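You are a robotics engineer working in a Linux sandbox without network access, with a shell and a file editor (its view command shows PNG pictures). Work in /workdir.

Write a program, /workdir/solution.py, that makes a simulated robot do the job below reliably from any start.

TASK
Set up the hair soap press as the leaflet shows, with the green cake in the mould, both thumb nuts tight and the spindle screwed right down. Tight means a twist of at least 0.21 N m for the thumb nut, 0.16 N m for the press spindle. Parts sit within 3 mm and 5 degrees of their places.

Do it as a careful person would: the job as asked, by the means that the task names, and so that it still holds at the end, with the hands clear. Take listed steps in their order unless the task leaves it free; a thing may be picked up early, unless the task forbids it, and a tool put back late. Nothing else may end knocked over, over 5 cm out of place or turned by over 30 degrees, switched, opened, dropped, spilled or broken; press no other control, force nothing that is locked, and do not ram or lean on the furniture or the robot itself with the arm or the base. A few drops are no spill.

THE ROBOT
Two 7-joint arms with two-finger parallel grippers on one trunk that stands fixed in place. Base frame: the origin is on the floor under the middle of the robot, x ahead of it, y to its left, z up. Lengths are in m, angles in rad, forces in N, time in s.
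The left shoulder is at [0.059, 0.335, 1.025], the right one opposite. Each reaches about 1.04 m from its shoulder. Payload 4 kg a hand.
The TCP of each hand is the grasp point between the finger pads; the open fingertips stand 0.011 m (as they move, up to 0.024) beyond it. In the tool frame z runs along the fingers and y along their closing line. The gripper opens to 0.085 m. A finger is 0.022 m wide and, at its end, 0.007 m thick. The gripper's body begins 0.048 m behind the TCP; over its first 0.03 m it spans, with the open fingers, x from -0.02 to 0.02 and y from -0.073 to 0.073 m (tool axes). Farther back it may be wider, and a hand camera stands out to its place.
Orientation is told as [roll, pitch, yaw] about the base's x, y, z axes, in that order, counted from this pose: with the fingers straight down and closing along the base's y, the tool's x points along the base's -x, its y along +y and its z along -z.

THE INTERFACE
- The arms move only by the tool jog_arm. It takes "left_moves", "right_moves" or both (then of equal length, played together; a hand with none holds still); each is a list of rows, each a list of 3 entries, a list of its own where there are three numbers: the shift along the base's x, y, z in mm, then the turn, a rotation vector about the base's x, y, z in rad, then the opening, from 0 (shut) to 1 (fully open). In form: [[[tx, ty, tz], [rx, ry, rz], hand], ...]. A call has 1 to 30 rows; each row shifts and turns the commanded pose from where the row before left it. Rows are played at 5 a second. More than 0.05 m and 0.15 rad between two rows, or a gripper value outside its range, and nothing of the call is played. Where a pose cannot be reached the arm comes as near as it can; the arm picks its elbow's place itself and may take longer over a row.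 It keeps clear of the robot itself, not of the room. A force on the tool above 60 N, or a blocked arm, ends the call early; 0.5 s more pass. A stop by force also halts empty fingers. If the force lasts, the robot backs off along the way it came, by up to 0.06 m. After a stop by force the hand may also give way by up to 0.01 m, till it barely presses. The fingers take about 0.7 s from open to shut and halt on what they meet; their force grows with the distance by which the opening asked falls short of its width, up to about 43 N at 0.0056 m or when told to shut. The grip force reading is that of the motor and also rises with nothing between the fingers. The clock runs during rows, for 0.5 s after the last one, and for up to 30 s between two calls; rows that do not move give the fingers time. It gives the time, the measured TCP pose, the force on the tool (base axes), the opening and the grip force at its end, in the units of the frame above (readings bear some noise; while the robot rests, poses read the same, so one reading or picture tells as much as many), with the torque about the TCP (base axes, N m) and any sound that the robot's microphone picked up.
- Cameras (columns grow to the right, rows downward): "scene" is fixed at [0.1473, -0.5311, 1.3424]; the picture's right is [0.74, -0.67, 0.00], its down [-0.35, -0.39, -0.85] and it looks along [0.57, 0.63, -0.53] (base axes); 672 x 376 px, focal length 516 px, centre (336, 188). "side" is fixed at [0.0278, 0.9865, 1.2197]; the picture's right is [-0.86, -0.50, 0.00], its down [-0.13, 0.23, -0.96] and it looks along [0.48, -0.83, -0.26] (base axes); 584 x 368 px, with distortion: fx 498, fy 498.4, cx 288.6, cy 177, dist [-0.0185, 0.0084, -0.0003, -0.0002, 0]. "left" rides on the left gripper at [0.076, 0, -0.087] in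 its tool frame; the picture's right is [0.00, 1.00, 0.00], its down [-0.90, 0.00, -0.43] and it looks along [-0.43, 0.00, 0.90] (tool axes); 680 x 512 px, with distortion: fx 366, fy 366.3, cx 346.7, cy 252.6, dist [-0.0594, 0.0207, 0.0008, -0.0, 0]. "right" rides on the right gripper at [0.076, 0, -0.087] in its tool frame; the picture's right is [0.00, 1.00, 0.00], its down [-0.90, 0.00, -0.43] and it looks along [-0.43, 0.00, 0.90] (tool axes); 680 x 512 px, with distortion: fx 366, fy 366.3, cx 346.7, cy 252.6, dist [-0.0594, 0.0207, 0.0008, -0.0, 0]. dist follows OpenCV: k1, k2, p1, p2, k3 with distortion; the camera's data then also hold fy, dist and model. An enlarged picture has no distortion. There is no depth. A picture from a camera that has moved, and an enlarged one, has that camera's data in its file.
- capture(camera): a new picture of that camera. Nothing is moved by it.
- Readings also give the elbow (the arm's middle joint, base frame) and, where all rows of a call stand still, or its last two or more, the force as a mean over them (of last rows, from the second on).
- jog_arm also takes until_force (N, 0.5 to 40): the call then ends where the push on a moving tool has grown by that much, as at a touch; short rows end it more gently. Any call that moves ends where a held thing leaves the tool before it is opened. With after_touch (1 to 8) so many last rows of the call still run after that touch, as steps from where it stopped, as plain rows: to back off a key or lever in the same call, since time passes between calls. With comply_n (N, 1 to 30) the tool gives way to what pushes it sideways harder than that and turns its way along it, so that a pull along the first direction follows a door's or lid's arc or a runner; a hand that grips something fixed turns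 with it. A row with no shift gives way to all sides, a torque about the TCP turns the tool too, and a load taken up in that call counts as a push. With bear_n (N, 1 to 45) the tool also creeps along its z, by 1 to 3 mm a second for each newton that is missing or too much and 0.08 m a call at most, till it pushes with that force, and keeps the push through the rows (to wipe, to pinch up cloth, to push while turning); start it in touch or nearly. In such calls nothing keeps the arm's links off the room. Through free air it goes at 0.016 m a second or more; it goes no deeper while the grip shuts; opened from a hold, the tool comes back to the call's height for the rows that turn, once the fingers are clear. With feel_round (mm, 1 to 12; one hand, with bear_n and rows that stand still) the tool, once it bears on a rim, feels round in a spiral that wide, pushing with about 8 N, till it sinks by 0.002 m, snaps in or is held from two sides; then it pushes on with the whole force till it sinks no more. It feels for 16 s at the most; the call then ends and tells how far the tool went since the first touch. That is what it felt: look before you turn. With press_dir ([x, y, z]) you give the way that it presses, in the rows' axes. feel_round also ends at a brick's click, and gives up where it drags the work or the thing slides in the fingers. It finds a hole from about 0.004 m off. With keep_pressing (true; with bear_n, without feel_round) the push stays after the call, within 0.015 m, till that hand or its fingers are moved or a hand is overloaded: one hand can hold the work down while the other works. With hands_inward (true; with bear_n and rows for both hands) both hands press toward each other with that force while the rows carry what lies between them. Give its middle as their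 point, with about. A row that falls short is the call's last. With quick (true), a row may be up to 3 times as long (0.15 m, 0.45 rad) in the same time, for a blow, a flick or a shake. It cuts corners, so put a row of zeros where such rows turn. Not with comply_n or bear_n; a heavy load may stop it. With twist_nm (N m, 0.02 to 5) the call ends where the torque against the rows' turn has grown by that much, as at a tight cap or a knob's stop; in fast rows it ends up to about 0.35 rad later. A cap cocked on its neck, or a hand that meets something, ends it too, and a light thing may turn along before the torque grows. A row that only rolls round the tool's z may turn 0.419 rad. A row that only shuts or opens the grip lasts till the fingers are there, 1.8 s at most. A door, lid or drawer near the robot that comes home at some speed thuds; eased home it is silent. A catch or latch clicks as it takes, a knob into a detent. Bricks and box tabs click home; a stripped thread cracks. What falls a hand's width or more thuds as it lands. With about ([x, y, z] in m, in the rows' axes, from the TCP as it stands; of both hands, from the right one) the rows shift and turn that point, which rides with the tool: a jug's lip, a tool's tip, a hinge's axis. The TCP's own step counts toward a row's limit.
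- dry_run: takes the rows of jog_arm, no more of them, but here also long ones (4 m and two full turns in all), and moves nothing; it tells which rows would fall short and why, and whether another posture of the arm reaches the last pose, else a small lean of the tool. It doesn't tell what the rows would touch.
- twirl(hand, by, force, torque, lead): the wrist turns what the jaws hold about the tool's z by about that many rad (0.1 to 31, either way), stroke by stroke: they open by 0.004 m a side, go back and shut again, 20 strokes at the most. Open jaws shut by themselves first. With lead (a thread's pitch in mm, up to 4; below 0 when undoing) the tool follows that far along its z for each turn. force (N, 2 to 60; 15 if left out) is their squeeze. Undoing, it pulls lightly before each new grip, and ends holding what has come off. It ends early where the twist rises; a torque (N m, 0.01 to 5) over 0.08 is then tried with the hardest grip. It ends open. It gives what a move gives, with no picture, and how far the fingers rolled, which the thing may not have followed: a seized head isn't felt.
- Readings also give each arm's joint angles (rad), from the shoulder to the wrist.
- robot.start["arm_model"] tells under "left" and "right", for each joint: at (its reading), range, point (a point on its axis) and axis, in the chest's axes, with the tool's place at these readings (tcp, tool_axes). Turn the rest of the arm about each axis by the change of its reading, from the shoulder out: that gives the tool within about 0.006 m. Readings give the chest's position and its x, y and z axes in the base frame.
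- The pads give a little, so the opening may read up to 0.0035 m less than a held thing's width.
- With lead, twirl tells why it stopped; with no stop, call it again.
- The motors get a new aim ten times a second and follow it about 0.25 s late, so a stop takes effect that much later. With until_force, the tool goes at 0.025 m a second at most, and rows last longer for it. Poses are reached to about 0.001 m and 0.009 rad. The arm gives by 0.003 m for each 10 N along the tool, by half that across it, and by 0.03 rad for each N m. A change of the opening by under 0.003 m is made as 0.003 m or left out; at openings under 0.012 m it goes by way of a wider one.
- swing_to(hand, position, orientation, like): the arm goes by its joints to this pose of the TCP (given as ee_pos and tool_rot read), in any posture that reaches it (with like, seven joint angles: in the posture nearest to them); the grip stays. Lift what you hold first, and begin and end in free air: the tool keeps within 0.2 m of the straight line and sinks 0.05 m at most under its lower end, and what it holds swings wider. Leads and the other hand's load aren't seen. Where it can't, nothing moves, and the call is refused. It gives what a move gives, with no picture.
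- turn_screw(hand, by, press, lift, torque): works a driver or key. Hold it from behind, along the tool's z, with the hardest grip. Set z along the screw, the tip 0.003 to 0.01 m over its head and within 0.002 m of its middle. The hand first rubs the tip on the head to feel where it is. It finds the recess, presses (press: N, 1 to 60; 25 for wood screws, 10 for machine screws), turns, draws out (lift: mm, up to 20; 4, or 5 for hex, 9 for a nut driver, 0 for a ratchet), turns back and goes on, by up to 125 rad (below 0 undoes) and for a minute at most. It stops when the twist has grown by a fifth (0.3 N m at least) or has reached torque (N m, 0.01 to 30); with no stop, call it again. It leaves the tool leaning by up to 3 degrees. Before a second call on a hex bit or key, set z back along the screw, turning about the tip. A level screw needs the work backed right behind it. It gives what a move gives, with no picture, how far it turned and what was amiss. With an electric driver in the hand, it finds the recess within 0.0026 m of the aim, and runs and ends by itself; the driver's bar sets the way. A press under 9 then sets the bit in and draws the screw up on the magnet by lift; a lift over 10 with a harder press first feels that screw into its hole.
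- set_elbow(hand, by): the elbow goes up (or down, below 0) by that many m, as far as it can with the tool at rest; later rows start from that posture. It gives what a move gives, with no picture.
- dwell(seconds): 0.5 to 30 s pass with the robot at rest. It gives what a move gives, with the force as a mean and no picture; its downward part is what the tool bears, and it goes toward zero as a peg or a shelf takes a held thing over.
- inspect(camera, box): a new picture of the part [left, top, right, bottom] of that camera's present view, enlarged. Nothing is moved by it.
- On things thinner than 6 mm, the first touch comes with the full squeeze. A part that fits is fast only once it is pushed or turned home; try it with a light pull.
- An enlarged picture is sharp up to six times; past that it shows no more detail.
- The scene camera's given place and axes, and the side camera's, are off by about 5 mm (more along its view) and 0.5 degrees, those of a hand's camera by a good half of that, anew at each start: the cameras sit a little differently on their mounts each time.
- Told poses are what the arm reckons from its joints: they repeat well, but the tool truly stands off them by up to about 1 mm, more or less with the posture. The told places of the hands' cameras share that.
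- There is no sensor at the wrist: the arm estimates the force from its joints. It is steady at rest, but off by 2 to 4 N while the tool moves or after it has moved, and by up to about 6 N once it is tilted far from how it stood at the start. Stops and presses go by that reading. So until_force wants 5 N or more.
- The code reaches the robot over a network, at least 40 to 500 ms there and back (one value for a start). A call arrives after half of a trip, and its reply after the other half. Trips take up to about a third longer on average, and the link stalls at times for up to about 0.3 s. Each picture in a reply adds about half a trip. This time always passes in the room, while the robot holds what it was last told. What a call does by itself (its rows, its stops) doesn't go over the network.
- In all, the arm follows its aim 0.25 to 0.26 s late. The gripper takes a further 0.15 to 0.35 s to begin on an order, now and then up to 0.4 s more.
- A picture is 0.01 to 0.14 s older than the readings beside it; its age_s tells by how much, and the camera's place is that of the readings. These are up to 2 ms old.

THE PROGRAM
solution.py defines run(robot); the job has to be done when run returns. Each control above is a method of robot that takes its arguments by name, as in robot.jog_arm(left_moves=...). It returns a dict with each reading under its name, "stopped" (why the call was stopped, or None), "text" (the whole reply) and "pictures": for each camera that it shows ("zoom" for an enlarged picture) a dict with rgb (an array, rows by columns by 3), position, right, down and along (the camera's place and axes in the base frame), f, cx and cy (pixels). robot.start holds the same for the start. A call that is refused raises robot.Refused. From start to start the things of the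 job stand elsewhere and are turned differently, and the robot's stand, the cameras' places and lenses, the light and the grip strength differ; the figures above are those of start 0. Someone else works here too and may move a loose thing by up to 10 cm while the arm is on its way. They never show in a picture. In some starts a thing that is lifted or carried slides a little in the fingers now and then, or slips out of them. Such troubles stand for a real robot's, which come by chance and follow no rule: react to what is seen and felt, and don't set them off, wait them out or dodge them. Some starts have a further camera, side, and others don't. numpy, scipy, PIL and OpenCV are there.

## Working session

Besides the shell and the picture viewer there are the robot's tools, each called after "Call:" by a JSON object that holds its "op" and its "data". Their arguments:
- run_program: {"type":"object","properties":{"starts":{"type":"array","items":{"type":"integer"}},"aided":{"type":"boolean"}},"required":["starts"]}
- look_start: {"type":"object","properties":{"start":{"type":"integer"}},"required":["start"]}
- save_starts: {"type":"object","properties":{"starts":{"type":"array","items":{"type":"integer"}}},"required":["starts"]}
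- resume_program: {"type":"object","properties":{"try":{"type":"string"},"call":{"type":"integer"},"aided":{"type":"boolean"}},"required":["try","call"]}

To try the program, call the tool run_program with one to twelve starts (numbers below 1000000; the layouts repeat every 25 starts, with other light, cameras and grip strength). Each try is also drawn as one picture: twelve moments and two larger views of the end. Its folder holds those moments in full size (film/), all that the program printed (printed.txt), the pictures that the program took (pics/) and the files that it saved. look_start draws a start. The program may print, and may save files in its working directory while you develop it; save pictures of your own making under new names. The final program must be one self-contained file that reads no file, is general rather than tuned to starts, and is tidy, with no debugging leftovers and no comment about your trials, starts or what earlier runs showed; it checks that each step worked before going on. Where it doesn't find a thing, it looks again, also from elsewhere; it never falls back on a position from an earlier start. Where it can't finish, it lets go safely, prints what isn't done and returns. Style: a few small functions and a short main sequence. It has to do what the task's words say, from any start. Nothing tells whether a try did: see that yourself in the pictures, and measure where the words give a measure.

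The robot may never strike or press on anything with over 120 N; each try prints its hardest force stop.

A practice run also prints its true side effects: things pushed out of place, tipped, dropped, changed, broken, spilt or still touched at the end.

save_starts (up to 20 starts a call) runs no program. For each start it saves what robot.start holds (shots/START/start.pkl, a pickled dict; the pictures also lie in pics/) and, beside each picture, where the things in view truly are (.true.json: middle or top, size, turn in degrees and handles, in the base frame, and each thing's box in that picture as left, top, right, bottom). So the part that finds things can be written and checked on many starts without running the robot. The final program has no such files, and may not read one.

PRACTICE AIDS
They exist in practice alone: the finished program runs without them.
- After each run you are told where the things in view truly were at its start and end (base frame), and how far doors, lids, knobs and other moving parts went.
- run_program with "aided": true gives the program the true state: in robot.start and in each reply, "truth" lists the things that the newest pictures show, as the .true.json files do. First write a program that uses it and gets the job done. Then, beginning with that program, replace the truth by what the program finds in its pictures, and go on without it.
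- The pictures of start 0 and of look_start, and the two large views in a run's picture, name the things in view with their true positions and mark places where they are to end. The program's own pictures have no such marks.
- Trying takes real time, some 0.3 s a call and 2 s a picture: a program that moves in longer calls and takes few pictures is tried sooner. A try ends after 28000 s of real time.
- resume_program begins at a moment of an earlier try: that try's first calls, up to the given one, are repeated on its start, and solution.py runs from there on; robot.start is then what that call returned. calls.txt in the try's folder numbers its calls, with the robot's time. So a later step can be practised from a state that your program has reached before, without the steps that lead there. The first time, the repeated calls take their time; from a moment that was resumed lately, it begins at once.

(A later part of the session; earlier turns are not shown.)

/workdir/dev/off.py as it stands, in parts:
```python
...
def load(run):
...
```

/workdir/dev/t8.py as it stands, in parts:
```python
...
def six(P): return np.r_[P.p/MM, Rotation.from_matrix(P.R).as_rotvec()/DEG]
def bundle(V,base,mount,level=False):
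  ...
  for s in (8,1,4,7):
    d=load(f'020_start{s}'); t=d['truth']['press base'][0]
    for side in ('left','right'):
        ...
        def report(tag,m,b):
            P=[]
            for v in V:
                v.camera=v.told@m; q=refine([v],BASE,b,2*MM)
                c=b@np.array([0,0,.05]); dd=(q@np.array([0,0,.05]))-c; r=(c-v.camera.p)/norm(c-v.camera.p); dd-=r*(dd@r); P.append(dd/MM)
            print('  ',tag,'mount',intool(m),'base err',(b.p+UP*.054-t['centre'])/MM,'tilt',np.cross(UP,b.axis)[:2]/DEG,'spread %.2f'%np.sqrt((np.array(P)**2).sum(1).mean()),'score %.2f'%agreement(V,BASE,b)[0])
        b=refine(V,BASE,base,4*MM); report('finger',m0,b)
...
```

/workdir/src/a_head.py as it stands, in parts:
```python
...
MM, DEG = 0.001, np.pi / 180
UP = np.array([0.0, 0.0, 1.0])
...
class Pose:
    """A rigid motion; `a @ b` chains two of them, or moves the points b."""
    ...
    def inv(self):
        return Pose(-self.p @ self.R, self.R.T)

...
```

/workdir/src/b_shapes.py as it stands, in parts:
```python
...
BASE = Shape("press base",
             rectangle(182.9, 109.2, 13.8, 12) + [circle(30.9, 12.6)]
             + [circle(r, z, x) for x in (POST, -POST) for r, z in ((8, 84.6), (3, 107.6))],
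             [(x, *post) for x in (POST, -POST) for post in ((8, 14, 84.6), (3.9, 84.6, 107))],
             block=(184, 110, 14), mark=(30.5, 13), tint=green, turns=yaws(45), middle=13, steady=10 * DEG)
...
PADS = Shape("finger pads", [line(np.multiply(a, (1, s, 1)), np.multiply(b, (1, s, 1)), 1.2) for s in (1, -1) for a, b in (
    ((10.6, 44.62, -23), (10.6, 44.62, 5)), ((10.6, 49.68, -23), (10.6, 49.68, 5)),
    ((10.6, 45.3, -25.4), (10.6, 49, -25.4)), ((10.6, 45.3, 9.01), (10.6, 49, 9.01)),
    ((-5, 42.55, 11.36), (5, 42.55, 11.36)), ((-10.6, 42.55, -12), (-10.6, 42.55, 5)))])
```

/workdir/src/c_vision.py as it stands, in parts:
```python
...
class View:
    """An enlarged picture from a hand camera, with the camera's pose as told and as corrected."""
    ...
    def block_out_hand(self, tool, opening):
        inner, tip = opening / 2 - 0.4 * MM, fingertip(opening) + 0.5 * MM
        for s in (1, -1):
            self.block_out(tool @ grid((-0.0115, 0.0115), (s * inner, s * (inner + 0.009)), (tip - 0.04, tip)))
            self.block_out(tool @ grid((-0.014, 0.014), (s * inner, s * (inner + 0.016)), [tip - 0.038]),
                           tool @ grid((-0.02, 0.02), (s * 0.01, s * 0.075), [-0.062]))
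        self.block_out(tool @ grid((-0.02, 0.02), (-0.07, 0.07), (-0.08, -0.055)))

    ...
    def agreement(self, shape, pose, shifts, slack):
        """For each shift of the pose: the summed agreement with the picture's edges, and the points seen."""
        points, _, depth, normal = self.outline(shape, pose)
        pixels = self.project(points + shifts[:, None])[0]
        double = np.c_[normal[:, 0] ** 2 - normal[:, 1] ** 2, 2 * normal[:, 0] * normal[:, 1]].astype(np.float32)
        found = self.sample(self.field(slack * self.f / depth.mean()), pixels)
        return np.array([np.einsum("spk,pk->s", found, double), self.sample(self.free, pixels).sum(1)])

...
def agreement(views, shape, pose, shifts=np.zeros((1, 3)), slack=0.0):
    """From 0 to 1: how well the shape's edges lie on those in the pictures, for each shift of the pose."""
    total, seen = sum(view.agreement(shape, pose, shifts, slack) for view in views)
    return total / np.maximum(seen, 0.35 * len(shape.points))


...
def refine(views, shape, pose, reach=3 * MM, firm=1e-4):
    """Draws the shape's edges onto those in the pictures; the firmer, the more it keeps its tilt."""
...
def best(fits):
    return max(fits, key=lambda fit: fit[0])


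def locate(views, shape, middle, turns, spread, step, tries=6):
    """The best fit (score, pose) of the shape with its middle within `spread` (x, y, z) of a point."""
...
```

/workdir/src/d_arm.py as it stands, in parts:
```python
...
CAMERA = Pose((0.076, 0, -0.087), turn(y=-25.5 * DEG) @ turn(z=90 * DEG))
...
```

```bash
cd /workdir/dev && cat > t10.py <<'E'
from t8 import *
for s in (8,1,4,7):
    d=load(f'020_start{s}'); t=d['truth']['press base'][0]
    for side in ('left','right'):
        F=[View(e['pic'],Pose()) for e in d['data'] if e['side']==side and e['tag']=='finger']
        for v in F: v.told=v.camera=CAMERA
        sc,seen=best(locate(F,PADS,PADS.middle+CAMERA.axis*dz,[np.eye(3)],(6*MM,)*3,1.5*MM) for dz in (-.007,0,.007))
        cam=seen.inv@CAMERA
        E=[e for e in d['data'] if e['side']==side and e['tag']=='base']
        print(s,side)
        for mode in 'AB':
            V=[]
            T=[Pose(e['p'],e['R']) for e in E]
            if mode=='B':
                told=[View(e['pic'],Pose()).told for e in E]
                off=Rotation.from_matrix([t_.R.T@c.R for t_,c in zip(T,told)]).mean().as_matrix()
                T=[Pose(t_.p,c.R@off.T) for t_,c in zip(T,told)]
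            for e,tool in zip(E,T):
                v=View(e['pic'],Pose()); v.told=v.camera=tool@cam; v.block_out_hand(tool,e['w']); V.append(v)
            def report(tag,m,b):
                P=[]
                for v in V:
                    v.camera=v.told@m; q=refine([v],BASE,b,2*MM)
                    c=b@np.array([0,0,.05]); dd=(q@np.array([0,0,.05]))-c; r=(c-v.camera.p)/norm(c-v.camera.p); dd-=r*(dd@r); P.append(dd/MM)
                print('  ',mode,tag,'mount',six(cam@m@cam.inv),'base err',(b.p+UP*.054-t['centre'])/MM,'tilt',np.cross(UP,b.axis)[:2]/DEG,'spread %.2f'%np.sqrt((np.array(P)**2).sum(1).mean()),'score %.2f'%agreement(V,BASE,b)[0])
            b=refine(V,BASE,Pose(*d['base']),4*MM); report('finger',Pose(),b)
            if mode=='A':
                m,b1=bundle(V,b,Pose()); report('free  ',m,b1)
E
python3 t10.py
```

```text
8 left
   A finger mount [ 0.  0. -0.  0.  0.  0.] base err [-1.17  0.61 -0.69] tilt [0.2  0.38] spread 0.52 score 0.66
   A free   mount [-0.3  -0.27 -0.03 -0.33  0.42  0.52] base err [-0.44  0.05 -0.28] tilt [ 0.07 -0.01] spread 0.20 score 0.68
   B finger mount [ 0.  0. -0.  0.  0.  0.] base err [-1.14  0.73 -0.62] tilt [0.27 0.42] spread 0.52 score 0.65
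8 right
   A finger mount [ 0. -0. -0.  0.  0.  0.] base err [ 0.02 -0.76  0.  ] tilt [-0.14  0.  ] spread 0.49 score 0.66
   A free   mount [-0.32 -0.01 -0.13  0.1  -0.14  0.19] base err [-0.8  -0.56 -0.06] tilt [-0.    0.16] spread 0.30 score 0.68
   B finger mount [ 0. -0. -0.  0.  0.  0.] base err [ 0.18 -0.82  0.02] tilt [-0.16 -0.05] spread 0.38 score 0.67
1 left
   A finger mount [ 0.  0. -0.  0.  0.  0.] base err [ 1.02 -0.09  0.67] tilt [ 0.09 -0.23] spread 0.47 score 0.73
   A free   mount [ 0.17 -0.34 -0.89 -0.49 -0.13  0.41] base err [ 0.21 -0.33  0.87] tilt [ 0.   -0.07] spread 0.28 score 0.74
   B finger mount [ 0.  0. -0.  0.  0.  0.] base err [1.01 0.01 0.81] tilt [ 0.06 -0.26] spread 0.40 score 0.74
1 right
   A finger mount [ 0.  0. -0.  0.  0.  0.] base err [0.36 0.71 1.42] tilt [-0.13 -0.16] spread 0.53 score 0.74
   A free   mount [-0.17 -0.5  -0.44 -0.11 -0.02  1.11] base err [-0.48  1.81  1.06] tilt [0.29 0.05] spread 0.18 score 0.76
   B finger mount [ 0.  0. -0.  0.  0.  0.] base err [0.24 0.84 1.12] tilt [-0.1  -0.07] spread 0.46 score 0.75
4 left
   A finger mount [ 0.  0. -0.  0.  0.  0.] base err [ 0.75 -0.69  0.94] tilt [-0.45  0.23] spread 0.89 score 0.65
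   A free   mount [ 0.35  2.    0.77  1.12  0.14 -1.41] base err [ 1.53 -1.1   0.41] tilt [-0.12  0.02] spread 0.58 score 0.69
   B finger mount [ 0.  0. -0.  0.  0.  0.] base err [ 0.81 -0.68  1.05] tilt [-0.53  0.2 ] spread 0.91 score 0.65
4 right
   A finger mount [-0.  0. -0.  0.  0.  0.] base err [ 1.39 -1.   -0.1 ] tilt [-0.11 -0.24] spread 0.61 score 0.74
   A free   mount [-1.37  0.62  0.41  0.57  0.03 -0.7 ] base err [ 0.66 -1.11 -1.15] tilt [-0.15 -0.27] spread 0.33 score 0.76
   B finger mount [-0.  0. -0.  0.  0.  0.] base err [ 1.43 -0.98  0.26] tilt [ 0.01 -0.25] spread 0.56 score 0.74
7 left
   A finger mount [-0. -0. -0.  0.  0.  0.] base err [ 0.68  0.8  -0.21] tilt [ 0.12 -0.1 ] spread 0.43 score 0.73
   A free   mount [-0.59 -0.2  -0.15 -0.26  0.18  0.31] base err [ 0.65  0.57 -0.35] tilt [ 0.09 -0.23] spread 0.40 score 0.73
   B finger mount [-0. -0. -0.  0.  0.  0.] base err [ 0.53  0.82 -0.02] tilt [ 0.16 -0.02] spread 0.45 score 0.73
7 right
   A finger mount [ 0.  0. -0.  0.  0.  0.] base err [1.35 1.9  1.75] tilt [ 0.32 -0.34] spread 0.50 score 0.75
   A free   mount [ 0.79 -1.2  -0.91 -0.44 -0.15  0.61] base err [0.79 2.32 2.66] tilt [ 0.21 -0.09] spread 0.54 score 0.75
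   B finger mount [ 0.  0. -0.  0.  0.  0.] base err [1.25 1.84 1.71] tilt [ 0.25 -0.26] spread 0.42 score 0.76
```

```bash
cd /workdir && ls src dev runs && wc -l src/*
```

```text
dev:
build.sh
dims.py
dims2.py
e1.py
e2.py
e3.py
e3b.py
fing.py
fing2.py
fitdims.py
hooks.py
lib0.py
m.npy
mont.py
off.py
spindle_poses.pkl
t1.py
t10.py
t2.py
t3.py
t4.py
t5.py
t6.py
t7.py
t8.py
t9.py
vis0.py
x1.py
x2.py
x3.py
x4.py
x5.py

runs:
002_start0
003_start0
004_start3
005_start3
006_start0
006_start4
007_start8
008_start1
008_start11
008_start12
008_start3
008_start4
008_start5
008_start6
008_start9
009_start8
010_start8
011_start8
012_start8
013_start8
014_start8
015_start8
016_start8
017_start8
018_start8
019_start8
020_start1
020_start4
020_start7
020_start8
021_start8

src:
a_head.py
b_shapes.py
c_vision.py
d_arm.py
e_plan.py
f_bench.py
g_job.py
   80 src/a_head.py
  176 src/b_shapes.py
  189 src/c_vision.py
  150 src/d_arm.py
   79 src/e_plan.py
  139 src/f_bench.py
  228 src/g_job.py
 1041 total
```

```bash
cd /workdir && cat src/a_head.py src/b_shapes.py
```

```text
"""Sets up the hair soap press: die, ring, cake, piston, bridge, two thumb nuts and the spindle.

Every part is found and measured by fitting a model of its edges to the hand cameras' pictures.
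Lengths are in m and angles in rad. A part's own frame has its origin in the middle of its underside.
"""
from collections import namedtuple
from functools import lru_cache
from itertools import combinations, product

import cv2
import numpy as np
from numpy.linalg import norm
from scipy.spatial.transform import Rotation

MM, DEG = 0.001, np.pi / 180
UP = np.array([0.0, 0.0, 1.0])


class Trouble(Exception):
    """A step did not work."""


# ---------------------------------------------------------------- poses

class Pose:
    """A rigid motion; `a @ b` chains two of them, or moves the points b."""

    def __init__(self, p=(0, 0, 0), R=np.eye(3)):
        self.p, self.R = np.array(p, float), np.array(R, float)

    def __matmul__(self, other):
        if isinstance(other, Pose):
            return Pose(self @ other.p, self.R @ other.R)
        return np.asarray(other) @ self.R.T + self.p

    def __add__(self, shift):
        return Pose(self.p + shift, self.R)

    @property
    def inv(self):
        return Pose(-self.p @ self.R, self.R.T)

    @property
    def axis(self):
        return self.R[:, 2]

    @property
    def yaw(self):
        return np.arctan2(self.R[1, 0], self.R[0, 0])

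    @property
    def tilt(self):
        return np.arccos(np.clip(self.R[2, 2], -1, 1))


def turn(x=0.0, y=0.0, z=0.0):
    return Rotation.from_rotvec([x, y, z]).as_matrix()


def rotation_between(a, b):
    return Rotation.from_matrix(b @ a.T).as_rotvec()


def level(angle):
    return np.array([np.cos(angle), np.sin(angle), 0.0])


def wrap(angle):
    return (angle + np.pi) % (2 * np.pi) - np.pi


def hand_axes(heading, lean):
    """Tool axes with the camera on the side of `heading` and the fingers leaning that way."""
    return turn(z=heading) @ turn(y=-lean) @ np.diag([1.0, -1.0, -1.0])


def grid(*axes):
    return np.stack(np.meshgrid(*axes, indexing="ij"), -1).reshape(-1, len(axes))


# ---------------------------------------------------------------- the things (sizes in mm)

def circle(r, z, x=0.0, lobes=0.0, count=None):
    a = np.linspace(0, 2 * np.pi, (count or int(np.clip(4 * r, 20, 60))) + 1)
    r = r + lobes * np.cos(6 * a)
    return np.c_[x + r * np.cos(a), r * np.sin(a), z + 0 * a]


def line(a, b, step=5.0):
    return np.linspace(a, b, int(norm(np.subtract(b, a)) / step) + 2)


def rectangle(length, width, z, corner):
    x, y = length / 2, width / 2
    return [edge for s in (1, -1) for edge in (line([corner - x, s * y, z], [x - corner, s * y, z]),
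                                               line([s * x, corner - y, z], [s * x, y - corner, z]))]


class Shape:
    """A thing's sharp edges, its upright barrels (x, radius, foot, top, lobes) and a block (length, width, top).

    For the first search it has a round mark (radius, height), a test of its colour and its likely turns.
    """

    def __init__(self, name, edges, barrels=(), block=None, mark=None, tint=None, turns=(np.eye(3),), middle=None,
                 steady=2.5 * DEG, bore=-np.inf):
        self.name, self.tint, self.turns, self.steady, self.bore = name, tint, turns, steady, bore * MM
        self.points = np.vstack([(e[1:] + e[:-1]) / 2 for e in edges]) * MM
        self.tangents = np.vstack([np.diff(e, axis=0) for e in edges])
        self.tangents /= norm(self.tangents, axis=1, keepdims=True)
        self.barrels = [np.r_[barrel, 0][:5] * MM for barrel in barrels]
        self.block = block and np.array(block) * MM
        self.mark = mark and np.array(mark) * MM
        self.height = self.points[:, 2].max()
        self.middle = UP * (middle * MM if middle else self.height / 2)
        self.radius = norm(self.points - self.middle, axis=1).max()
        self.breadth = self.points[:, 1].max()

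    def posed(self, middle, R):
        return Pose(middle - R @ self.middle, R)

    def hides(self, points, eye):
        """Which points (own frame) the barrels hide from the eye."""
        ray, hidden, skin = eye - points, np.zeros(len(points), bool), 0.4 * MM
        for x, r, foot, top, lobes in self.barrels:
            ends = (np.array([[foot + skin], [top - skin]]) - points[:, 2]) / (ray[:, 2] + 1e-12)
            enter, leave = np.maximum(ends.min(0), 0), ends.max(0)
            offset = points[:, :2] - [x, 0]
            nearest = np.clip(-(offset * ray[:, :2]).sum(1) / (ray[:, :2] ** 2 + 1e-12).sum(1), enter, leave)
            u, v = (offset + nearest[:, None] * ray[:, :2]).T
            hidden |= (leave > enter) & (np.hypot(u, v) < r + lobes * np.cos(6 * np.arctan2(v, u)) - skin)
        return hidden

    def outline(self, eye):
        """The points and tangents of the edges and flanks that show from the eye (own frame)."""
        points, tangents = [self.points], [self.tangents]
        for x, r, foot, top, lobes in self.barrels:
            if np.hypot(eye[0] - x, eye[1]) > max(1.2 * r, 0.2 * abs(eye[2])):
                rim, z = circle(r, 0, x, lobes, 120), np.arange(foot + 1.5 * MM, top - MM, 2 * MM)
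                bearing = np.angle(((rim - eye) @ (1, 1j, 0)) / (x - eye @ (1, 1j, 0)))
                for flank in rim[[bearing.argmin(), bearing.argmax()]]:
                    points.append(flank + z[:, None] * UP)
                    tangents.append(np.tile(UP, (len(z), 1)))
        points, tangents = np.vstack(points), np.vstack(tangents)
        shown = ~self.hides(points, eye)
        return points[shown], tangents[shown]


class Thing:
    """A shape at a pose."""

    def __init__(self, shape, pose):
        self.shape, self.pose = shape, pose

    @property
    def middle(self):
        return self.pose @ self.shape.middle

    @property
    def points(self):
        return self.pose @ self.shape.points

    def gaps(self, points):
        """How far each point is outside the thing."""
        points, block = self.pose.inv @ points, self.shape.block
        gaps = [np.c_[np.hypot(points[:, 0] - x, points[:, 1]) - r - lobes, abs(points[:, 2] - (foot + top) / 2)
                      - (top - foot) / 2] for x, r, foot, top, lobes in self.shape.barrels]
        if block is not None:
            gaps.append(abs(points - UP * block / 2) - block / 2)
        gaps = np.min([norm(np.maximum(gap, 0), axis=1) + np.minimum(gap.max(1), 0) for gap in gaps], axis=0)
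        return np.maximum(gaps, self.shape.bore - np.hypot(points[:, 0], points[:, 1]))

    def hides(self, points, eye):
        rays = (eye - points) / norm(eye - points, axis=1, keepdims=True)
        way = points[:, None] + np.arange(0.001, 0.13, 0.005)[:, None] * rays[:, None]
        return (self.gaps(way.reshape(-1, 3)).reshape(len(points), -1) < -0.3 * MM).any(1)


def yaws(count, span=np.pi):
    return [turn(z=a) for a in np.arange(count) * span / count]


def tipped(tilt, count):
    return [R @ turn(y=tilt) for R in yaws(count, 2 * np.pi)]


def red(r, g, b, usual):
    return (r > 1.6 * g) & (r > 1.7 * b)


def lime(r, g, b, usual):
    return (g > 0.95 * r) & (g > 1.3 * b) & (r > 1.15 * b)


def green(r, g, b, usual):
    return (g > 1.08 * r) & (g > 1.04 * b)


def white(r, g, b, usual):
    return (np.minimum(r, b) > 0.72 * np.maximum(r, b)) & (g > np.minimum(1.1 * usual, 225))


def black(r, g, b, usual):
    return (g < 0.6 * usual) & (g < 1.2 * np.maximum(r, b)) & (r < 1.25 * b)


def yellow(r, g, b, usual):
    return (g > 1.7 * b) & (g > 0.65 * r)


def pink(r, g, b, usual):
    return (r > 1.15 * g) & (b > g)


def box(name, length, width, top, corner=1, holes=(), **more):
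    edges = rectangle(length, width, top, corner) + [circle(r, top, x) for x, r in holes]
    return Shape(name, edges, block=(length, width, top), **{"turns": yaws(45), **more})


POST = 70
ASKEW = [np.eye(3)] + tipped(15 * DEG, 8) + tipped(27 * DEG, 8)
BASE = Shape("press base",
             rectangle(182.9, 109.2, 13.8, 12) + [circle(30.9, 12.6)]
             + [circle(r, z, x) for x in (POST, -POST) for r, z in ((8, 84.6), (3, 107.6))],
             [(x, *post) for x in (POST, -POST) for post in ((8, 14, 84.6), (3.9, 84.6, 107))],
             block=(184, 110, 14), mark=(30.5, 13), tint=green, turns=yaws(45), middle=13, steady=10 * DEG)
DIE = Shape("flower die", [circle(29.5, 1), circle(29.5, 7.8), circle(24.5, 16.5), circle(23.3, 17.8)],
            [(0, 29.5, 0, 7.8), (0, 24.5, 8, 16.5)], mark=(29.5, 8), tint=white, turns=ASKEW)
RING = Shape("mould ring", [circle(29, 0.5), circle(29.05, 43.9), circle(26.2, 43.9)],
             [(0, 29, 0, 43.5)], mark=(28, 44), turns=ASKEW, bore=25)
CAKE = Shape("soap cake", [circle(22.3, 2), circle(22.2, 20.4)],
             [(0, 22.35, 1, 20.4)], mark=(22.5, 20), tint=lime, turns=ASKEW)
PISTON = Shape("press piston", [circle(24.4, 0.7), circle(24.4, 15.4), circle(10.6, 30.8)],
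               [(0, 24.45, 0, 15.4), (0, 10.8, 16, 30.8)], mark=(24.5, 15), tint=red, turns=ASKEW)
BRIDGE = box("press bridge", 172, 32, 14, 7, ((0, 6.6), (POST, 4.9), (-POST, 4.9)), mark=(6.6, 14), steady=6 * DEG)
NUT = Shape("thumb nut", [circle(13.55, 14), circle(4.35, 14), circle(13.7, 2)],
            [(0, 13.7, 1, 13.8)], mark=(14, 13), turns=ASKEW[:9], steady=7 * DEG)
SPINDLE = Shape("press spindle",
                [circle(20, z, lobes=1.6) for z in (40, 52)] + [circle(18.05, z, lobes=1.45) for z in (38, 54)]
                + [circle(11, 18), circle(11, 23), circle(3.7, 0.6)],
                [(0, 3.7, 0.6, 3), (0, 5.6, 3, 18), (0, 11, 18, 23), (0, 6, 23, 38), (0, 20, 40, 52, 1.6)],
                mark=(19, 25), tint=black, middle=46,
                turns=[R @ spin for R in [np.eye(3)] + tipped(66 * DEG, 24) + tipped(90 * DEG, 24)
                       for spin in yaws(3, 60 * DEG)])
BOARD = box("work board", 530, 500, 9, turns=[turn(z=a * DEG) for a in range(-8, 9)])
TABLE = box("table", 900, 2000, 30)
LEAFLET = box("leaflet", 120, 420, 290)
STAND = box("parts stand", 70, 70, 25, 6, [(0, 6.5)], turns=yaws(24, 90 * DEG))
CARTON = box("hair oil carton", 72, 24, 22, tint=yellow)
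BAR = box("shampoo bar", 56, 40, 20, tint=pink)
PADS = Shape("finger pads", [line(np.multiply(a, (1, s, 1)), np.multiply(b, (1, s, 1)), 1.2) for s in (1, -1) for a, b in (
    ((10.6, 44.62, -23), (10.6, 44.62, 5)), ((10.6, 49.68, -23), (10.6, 49.68, 5)),
    ((10.6, 45.3, -25.4), (10.6, 49, -25.4)), ((10.6, 45.3, 9.01), (10.6, 49, 9.01)),
    ((-5, 42.55, 11.36), (5, 42.55, 11.36)), ((-10.6, 42.55, -12), (-10.6, 42.55, 5)))])
```

```bash
cd /workdir && cat src/c_vision.py
```

```text
# ---------------------------------------------------------------- seeing

def fingertip(opening):
    """How far the fingertips stand beyond the TCP."""
    return np.sqrt(0.0571 ** 2 - (opening / 2 - 0.0055) ** 2) - 0.0325


class View:
    """An enlarged picture from a hand camera, with the camera's pose as told and as corrected."""

    def __init__(self, picture, mount):
        axes = Rotation.from_matrix(np.column_stack([picture[k] for k in ("right", "down", "along")]))
        self.told = Pose(picture["position"], axes.as_matrix())
        self.camera = self.told @ mount
        self.f, self.centre = picture["f"], np.array([picture["cx"], picture["cy"]]) - 0.5
        self.rgb = cv2.GaussianBlur(picture["rgb"].astype(np.float32), (0, 0), 1.0)
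        self.free = np.pad(np.ones(np.subtract(self.rgb.shape[:2], 6), np.uint8), 3)
        self.usual, self.fields, self.screens = np.median(self.rgb[..., 1]), {}, []

    def project(self, points):
        local = self.camera.inv @ points
        depth = np.maximum(local[..., 2], 0.005)
        return self.centre + self.f * local[..., :2] / depth[..., None], depth

    def aside(self, a, b):
        """How far apart two points are across the line of sight."""
        ray = a - self.camera.p
        return norm(np.cross(b - a, ray)) / norm(ray)

    def block_out(self, *corners):
        """Marks what a convex body hides."""
        pixels = np.clip(self.project(np.vstack(corners))[0], -2e4, 2e4).astype(np.int32)
        cv2.fillConvexPoly(self.free, cv2.convexHull(pixels), 0)

    def block_out_hand(self, tool, opening):
        inner, tip = opening / 2 - 0.4 * MM, fingertip(opening) + 0.5 * MM
        for s in (1, -1):
            self.block_out(tool @ grid((-0.0115, 0.0115), (s * inner, s * (inner + 0.009)), (tip - 0.04, tip)))
            self.block_out(tool @ grid((-0.014, 0.014), (s * inner, s * (inner + 0.016)), [tip - 0.038]),
                           tool @ grid((-0.02, 0.02), (s * 0.01, s * 0.075), [-0.062]))
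        self.block_out(tool @ grid((-0.02, 0.02), (-0.07, 0.07), (-0.08, -0.055)))

    @staticmethod
    def sample(image, pixels):
        flat = pixels.reshape(-1, pixels.shape[-2], 2).astype(np.float32)
        return cv2.remap(image, flat, None, cv2.INTER_LINEAR).reshape(pixels.shape[:-1] + image.shape[2:])

    def field(self, blur):
        """The direction of the picture's edges as a double angle, weak where there are none."""
        blur = round(np.clip(blur, 0.8, 14) ** 0.5 * 3) ** 2 / 9
        if blur not in self.fields:
            gx, gy = (cv2.Sobel(self.rgb, -1, *d) / 8 for d in ((1, 0), (0, 1)))
            tensor = np.stack([(gx * gx - gy * gy).sum(2), (2 * gx * gy).sum(2), (gx * gx + gy * gy).sum(2)], -1)
            tensor = cv2.GaussianBlur(tensor / np.sqrt(tensor[..., 2:] + 4), (0, 0), blur)
            self.fields[blur] = tensor[..., :2] / (tensor[..., 2:] + 4 / blur ** 0.5) * self.free[..., None]
        return self.fields[blur]

    def outline(self, shape, pose):
        """The shape's visible edge points, their pixels and depths, and the edges' normals in the picture."""
        points, tangents = shape.outline(pose.inv @ self.camera.p)
        for screen in self.screens:
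            shown = ~screen.hides(pose @ points, self.camera.p) | (screen.shape is shape)
            if shown.any():
                points, tangents = points[shown], tangents[shown]
        pixels, depth = self.project(pose @ points)
        along = self.project(pose @ (points + 1e-4 * tangents))[0] - pixels
        return pose @ points, pixels, depth, along[:, ::-1] * (-1, 1) / (norm(along, axis=1, keepdims=True) + 1e-12)

    def agreement(self, shape, pose, shifts, slack):
        """For each shift of the pose: the summed agreement with the picture's edges, and the points seen."""
        points, _, depth, normal = self.outline(shape, pose)
        pixels = self.project(points + shifts[:, None])[0]
        double = np.c_[normal[:, 0] ** 2 - normal[:, 1] ** 2, 2 * normal[:, 0] * normal[:, 1]].astype(np.float32)
        found = self.sample(self.field(slack * self.f / depth.mean()), pixels)
        return np.array([np.einsum("spk,pk->s", found, double), self.sample(self.free, pixels).sum(1)])

    def misses(self, shape, pose, reach):
        """The outline's points, the normals of the planes of sight through the edges near them, and their misses."""
        points, pixels, depth, normal = self.outline(shape, pose)
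        span = np.clip(reach * self.f / depth.mean(), 2.5, 40)
        steps = np.arange(-span - 1, span + 1.1, 0.5)
        across = pixels[:, None] + steps[:, None] * normal[:, None]
        profile = sum(self.sample(self.rgb, across + a * normal[:, None, ::-1] * (-1, 1)) for a in (-2, 0, 2)) / 3
        slope = norm(profile[:, 2:] - profile[:, :-2], axis=2) * self.sample(self.free, across)[:, 1:-1]
        before, at, after, steps = slope[:, :-2], slope[:, 1:-1], slope[:, 2:], steps[2:-2]
        merit = ((at > before) & (at >= after) & (at > 2.5)) * np.sqrt(at) * np.exp(-(steps / span) ** 2)
        best = np.arange(len(points)), merit.argmax(1)
        offset = steps[best[1]] + 0.25 * (before - after)[best] / np.minimum((before - 2 * at + after)[best], -1e-6)
        planes = np.c_[normal, -((normal * (pixels - self.centre)).sum(1) + offset) / self.f] @ self.camera.R.T
        good = (merit[best] > 0) & (self.sample(self.free, pixels) > 0)
        return points[good], planes[good], ((points - self.camera.p) * planes).sum(1)[good]


def agreement(views, shape, pose, shifts=np.zeros((1, 3)), slack=0.0):
    """From 0 to 1: how well the shape's edges lie on those in the pictures, for each shift of the pose."""
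    total, seen = sum(view.agreement(shape, pose, shifts, slack) for view in views)
    return total / np.maximum(seen, 0.35 * len(shape.points))


def robust_step(jacobian, misses, scale, stiffness, moved=0.0):
    """The step that cancels most misses, against a spring that pulls back to where the fit began."""
    step = np.zeros(len(stiffness))
    for _ in range(4):
        weighted = jacobian.T / (1 + ((misses + jacobian @ step) / scale) ** 2)
        step = -np.linalg.solve(weighted @ jacobian + np.diag(stiffness), weighted @ misses + stiffness * moved)
    return step


def refine(views, shape, pose, reach=3 * MM, firm=1e-4):
    """Draws the shape's edges onto those in the pictures; the firmer, the more it keeps its tilt."""
    stiffness, moved = np.array([0.02, 0.02, 0.02, firm, firm, 1e-5]), np.zeros(6)
    for reach in np.geomspace(reach, 0.4 * MM, 9):
        points, planes, misses = map(np.concatenate, zip(*(view.misses(shape, pose, reach) for view in views)))
        middle = pose @ shape.middle
        step = robust_step(np.c_[planes, np.cross(points - middle, planes)], misses, 0.3 * reach, stiffness, moved)
        pose, moved = shape.posed(middle + step[:3], turn(*step[3:]) @ pose.R), moved + step
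    return pose


def refine_mount(finger_views, tool, base_views, base, mount):
    """The camera's mount that best explains both the fingers and the press base seen from several sides."""
    for reach in np.geomspace(2 * MM, 0.4 * MM, 8):
        jacobians, errors = [], []
        for view in finger_views + base_views:
            view.camera, near = view.told @ mount, view in finger_views
            points, planes, misses = view.misses(*((PADS, tool, reach / 2) if near else (BASE, base, reach)))
            by_mount = -np.c_[planes @ view.camera.R, np.cross(view.camera.inv @ points, planes @ view.camera.R)]
            by_base = np.c_[planes, np.cross(points - base.p, planes)]
            jacobians.append(np.c_[2 * by_mount, 0 * by_base] if near else np.c_[by_mount, by_base])
            errors.append(2 * misses if near else misses)
        step = robust_step(np.vstack(jacobians), np.concatenate(errors), 0.3 * reach, np.full(12, 1e-5))
        mount, base = mount @ Pose(step[:3], turn(*step[3:6])), Pose(base.p + step[6:9], turn(*step[9:]) @ base.R)
    return mount, base


def tinted(views, shape, places):
    """For each place: how much of what the views show round it has the shape's colour."""
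    hits = seen = 0
    for view in views:
        pixels = view.project(places[:, None] + circle(0.55 * shape.breadth, 0, count=6)[1:])[0]
        free = view.sample(view.free, pixels)
        hits = hits + (free * shape.tint(*view.sample(view.rgb, pixels).transpose(2, 0, 1), view.usual)).sum(1)
        seen = seen + free.sum(1)
    return hits / np.maximum(seen, 1)


def colour_weight(views, shape, middles):
    """Round parts have like outlines, so their scores take in their colour."""
    return 0.4 + 0.6 * tinted(views, shape, middles) if shape.tint and shape.block is None else np.ones(len(middles))


def settle(views, shape, pose, reach=3 * MM):
    """The refined pose with its score; what stands nearly upright is taken to stand upright."""
    pose = refine(views, shape, pose, reach)
    if pose.tilt < shape.steady:
        upright = shape.posed(pose @ shape.middle, turn(*np.cross(pose.axis, UP)) @ pose.R)
        pose = refine(views, shape, upright, MM, firm=1e3)
    return (agreement(views, shape, pose) * colour_weight(views, shape, pose @ [shape.middle]))[0], pose


def best(fits):
    return max(fits, key=lambda fit: fit[0])


def locate(views, shape, middle, turns, spread, step, tries=6):
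    """The best fit (score, pose) of the shape with its middle within `spread` (x, y, z) of a point."""
    shifts = grid(*(np.arange(-round(s / step), round(s / step) + 1) * step for s in spread))
    colour, guesses = colour_weight(views, shape, middle + shifts), []
    for R in turns:
        scores = agreement(views, shape, shape.posed(middle, R), shifts, 0.45 * step) * colour
        guesses.append((scores.max(), shape.posed(middle + shifts[scores.argmax()], R)))
    guesses.sort(key=lambda guess: -guess[0])
    return best(settle(views, shape, pose, step) for _, pose in guesses[:tries])


def likely_places(views, shape, marks, places, count):
    """The places (on the bench) over which one of the marks (shape, pose) and the shape's colour show best."""
    def merit(some):
        edges = [agreement(views, mark, pose + some[0], some - some[0], 2 * MM) for mark, pose in marks]
        height = max(marks[0][1].p[2], marks[0][0].middle[2])
        return np.max(edges, axis=0) + (tinted(views, shape, some + UP * height) if shape.tint else 0)

    merits, found = np.concatenate([merit(some) for some in np.array_split(places, len(places) // 3000 + 1)]), []
    for _ in range(count):
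        found.append(places[merits.argmax()])
        merits[norm(places - found[-1], axis=1) < 0.022] = -1
    return found
```

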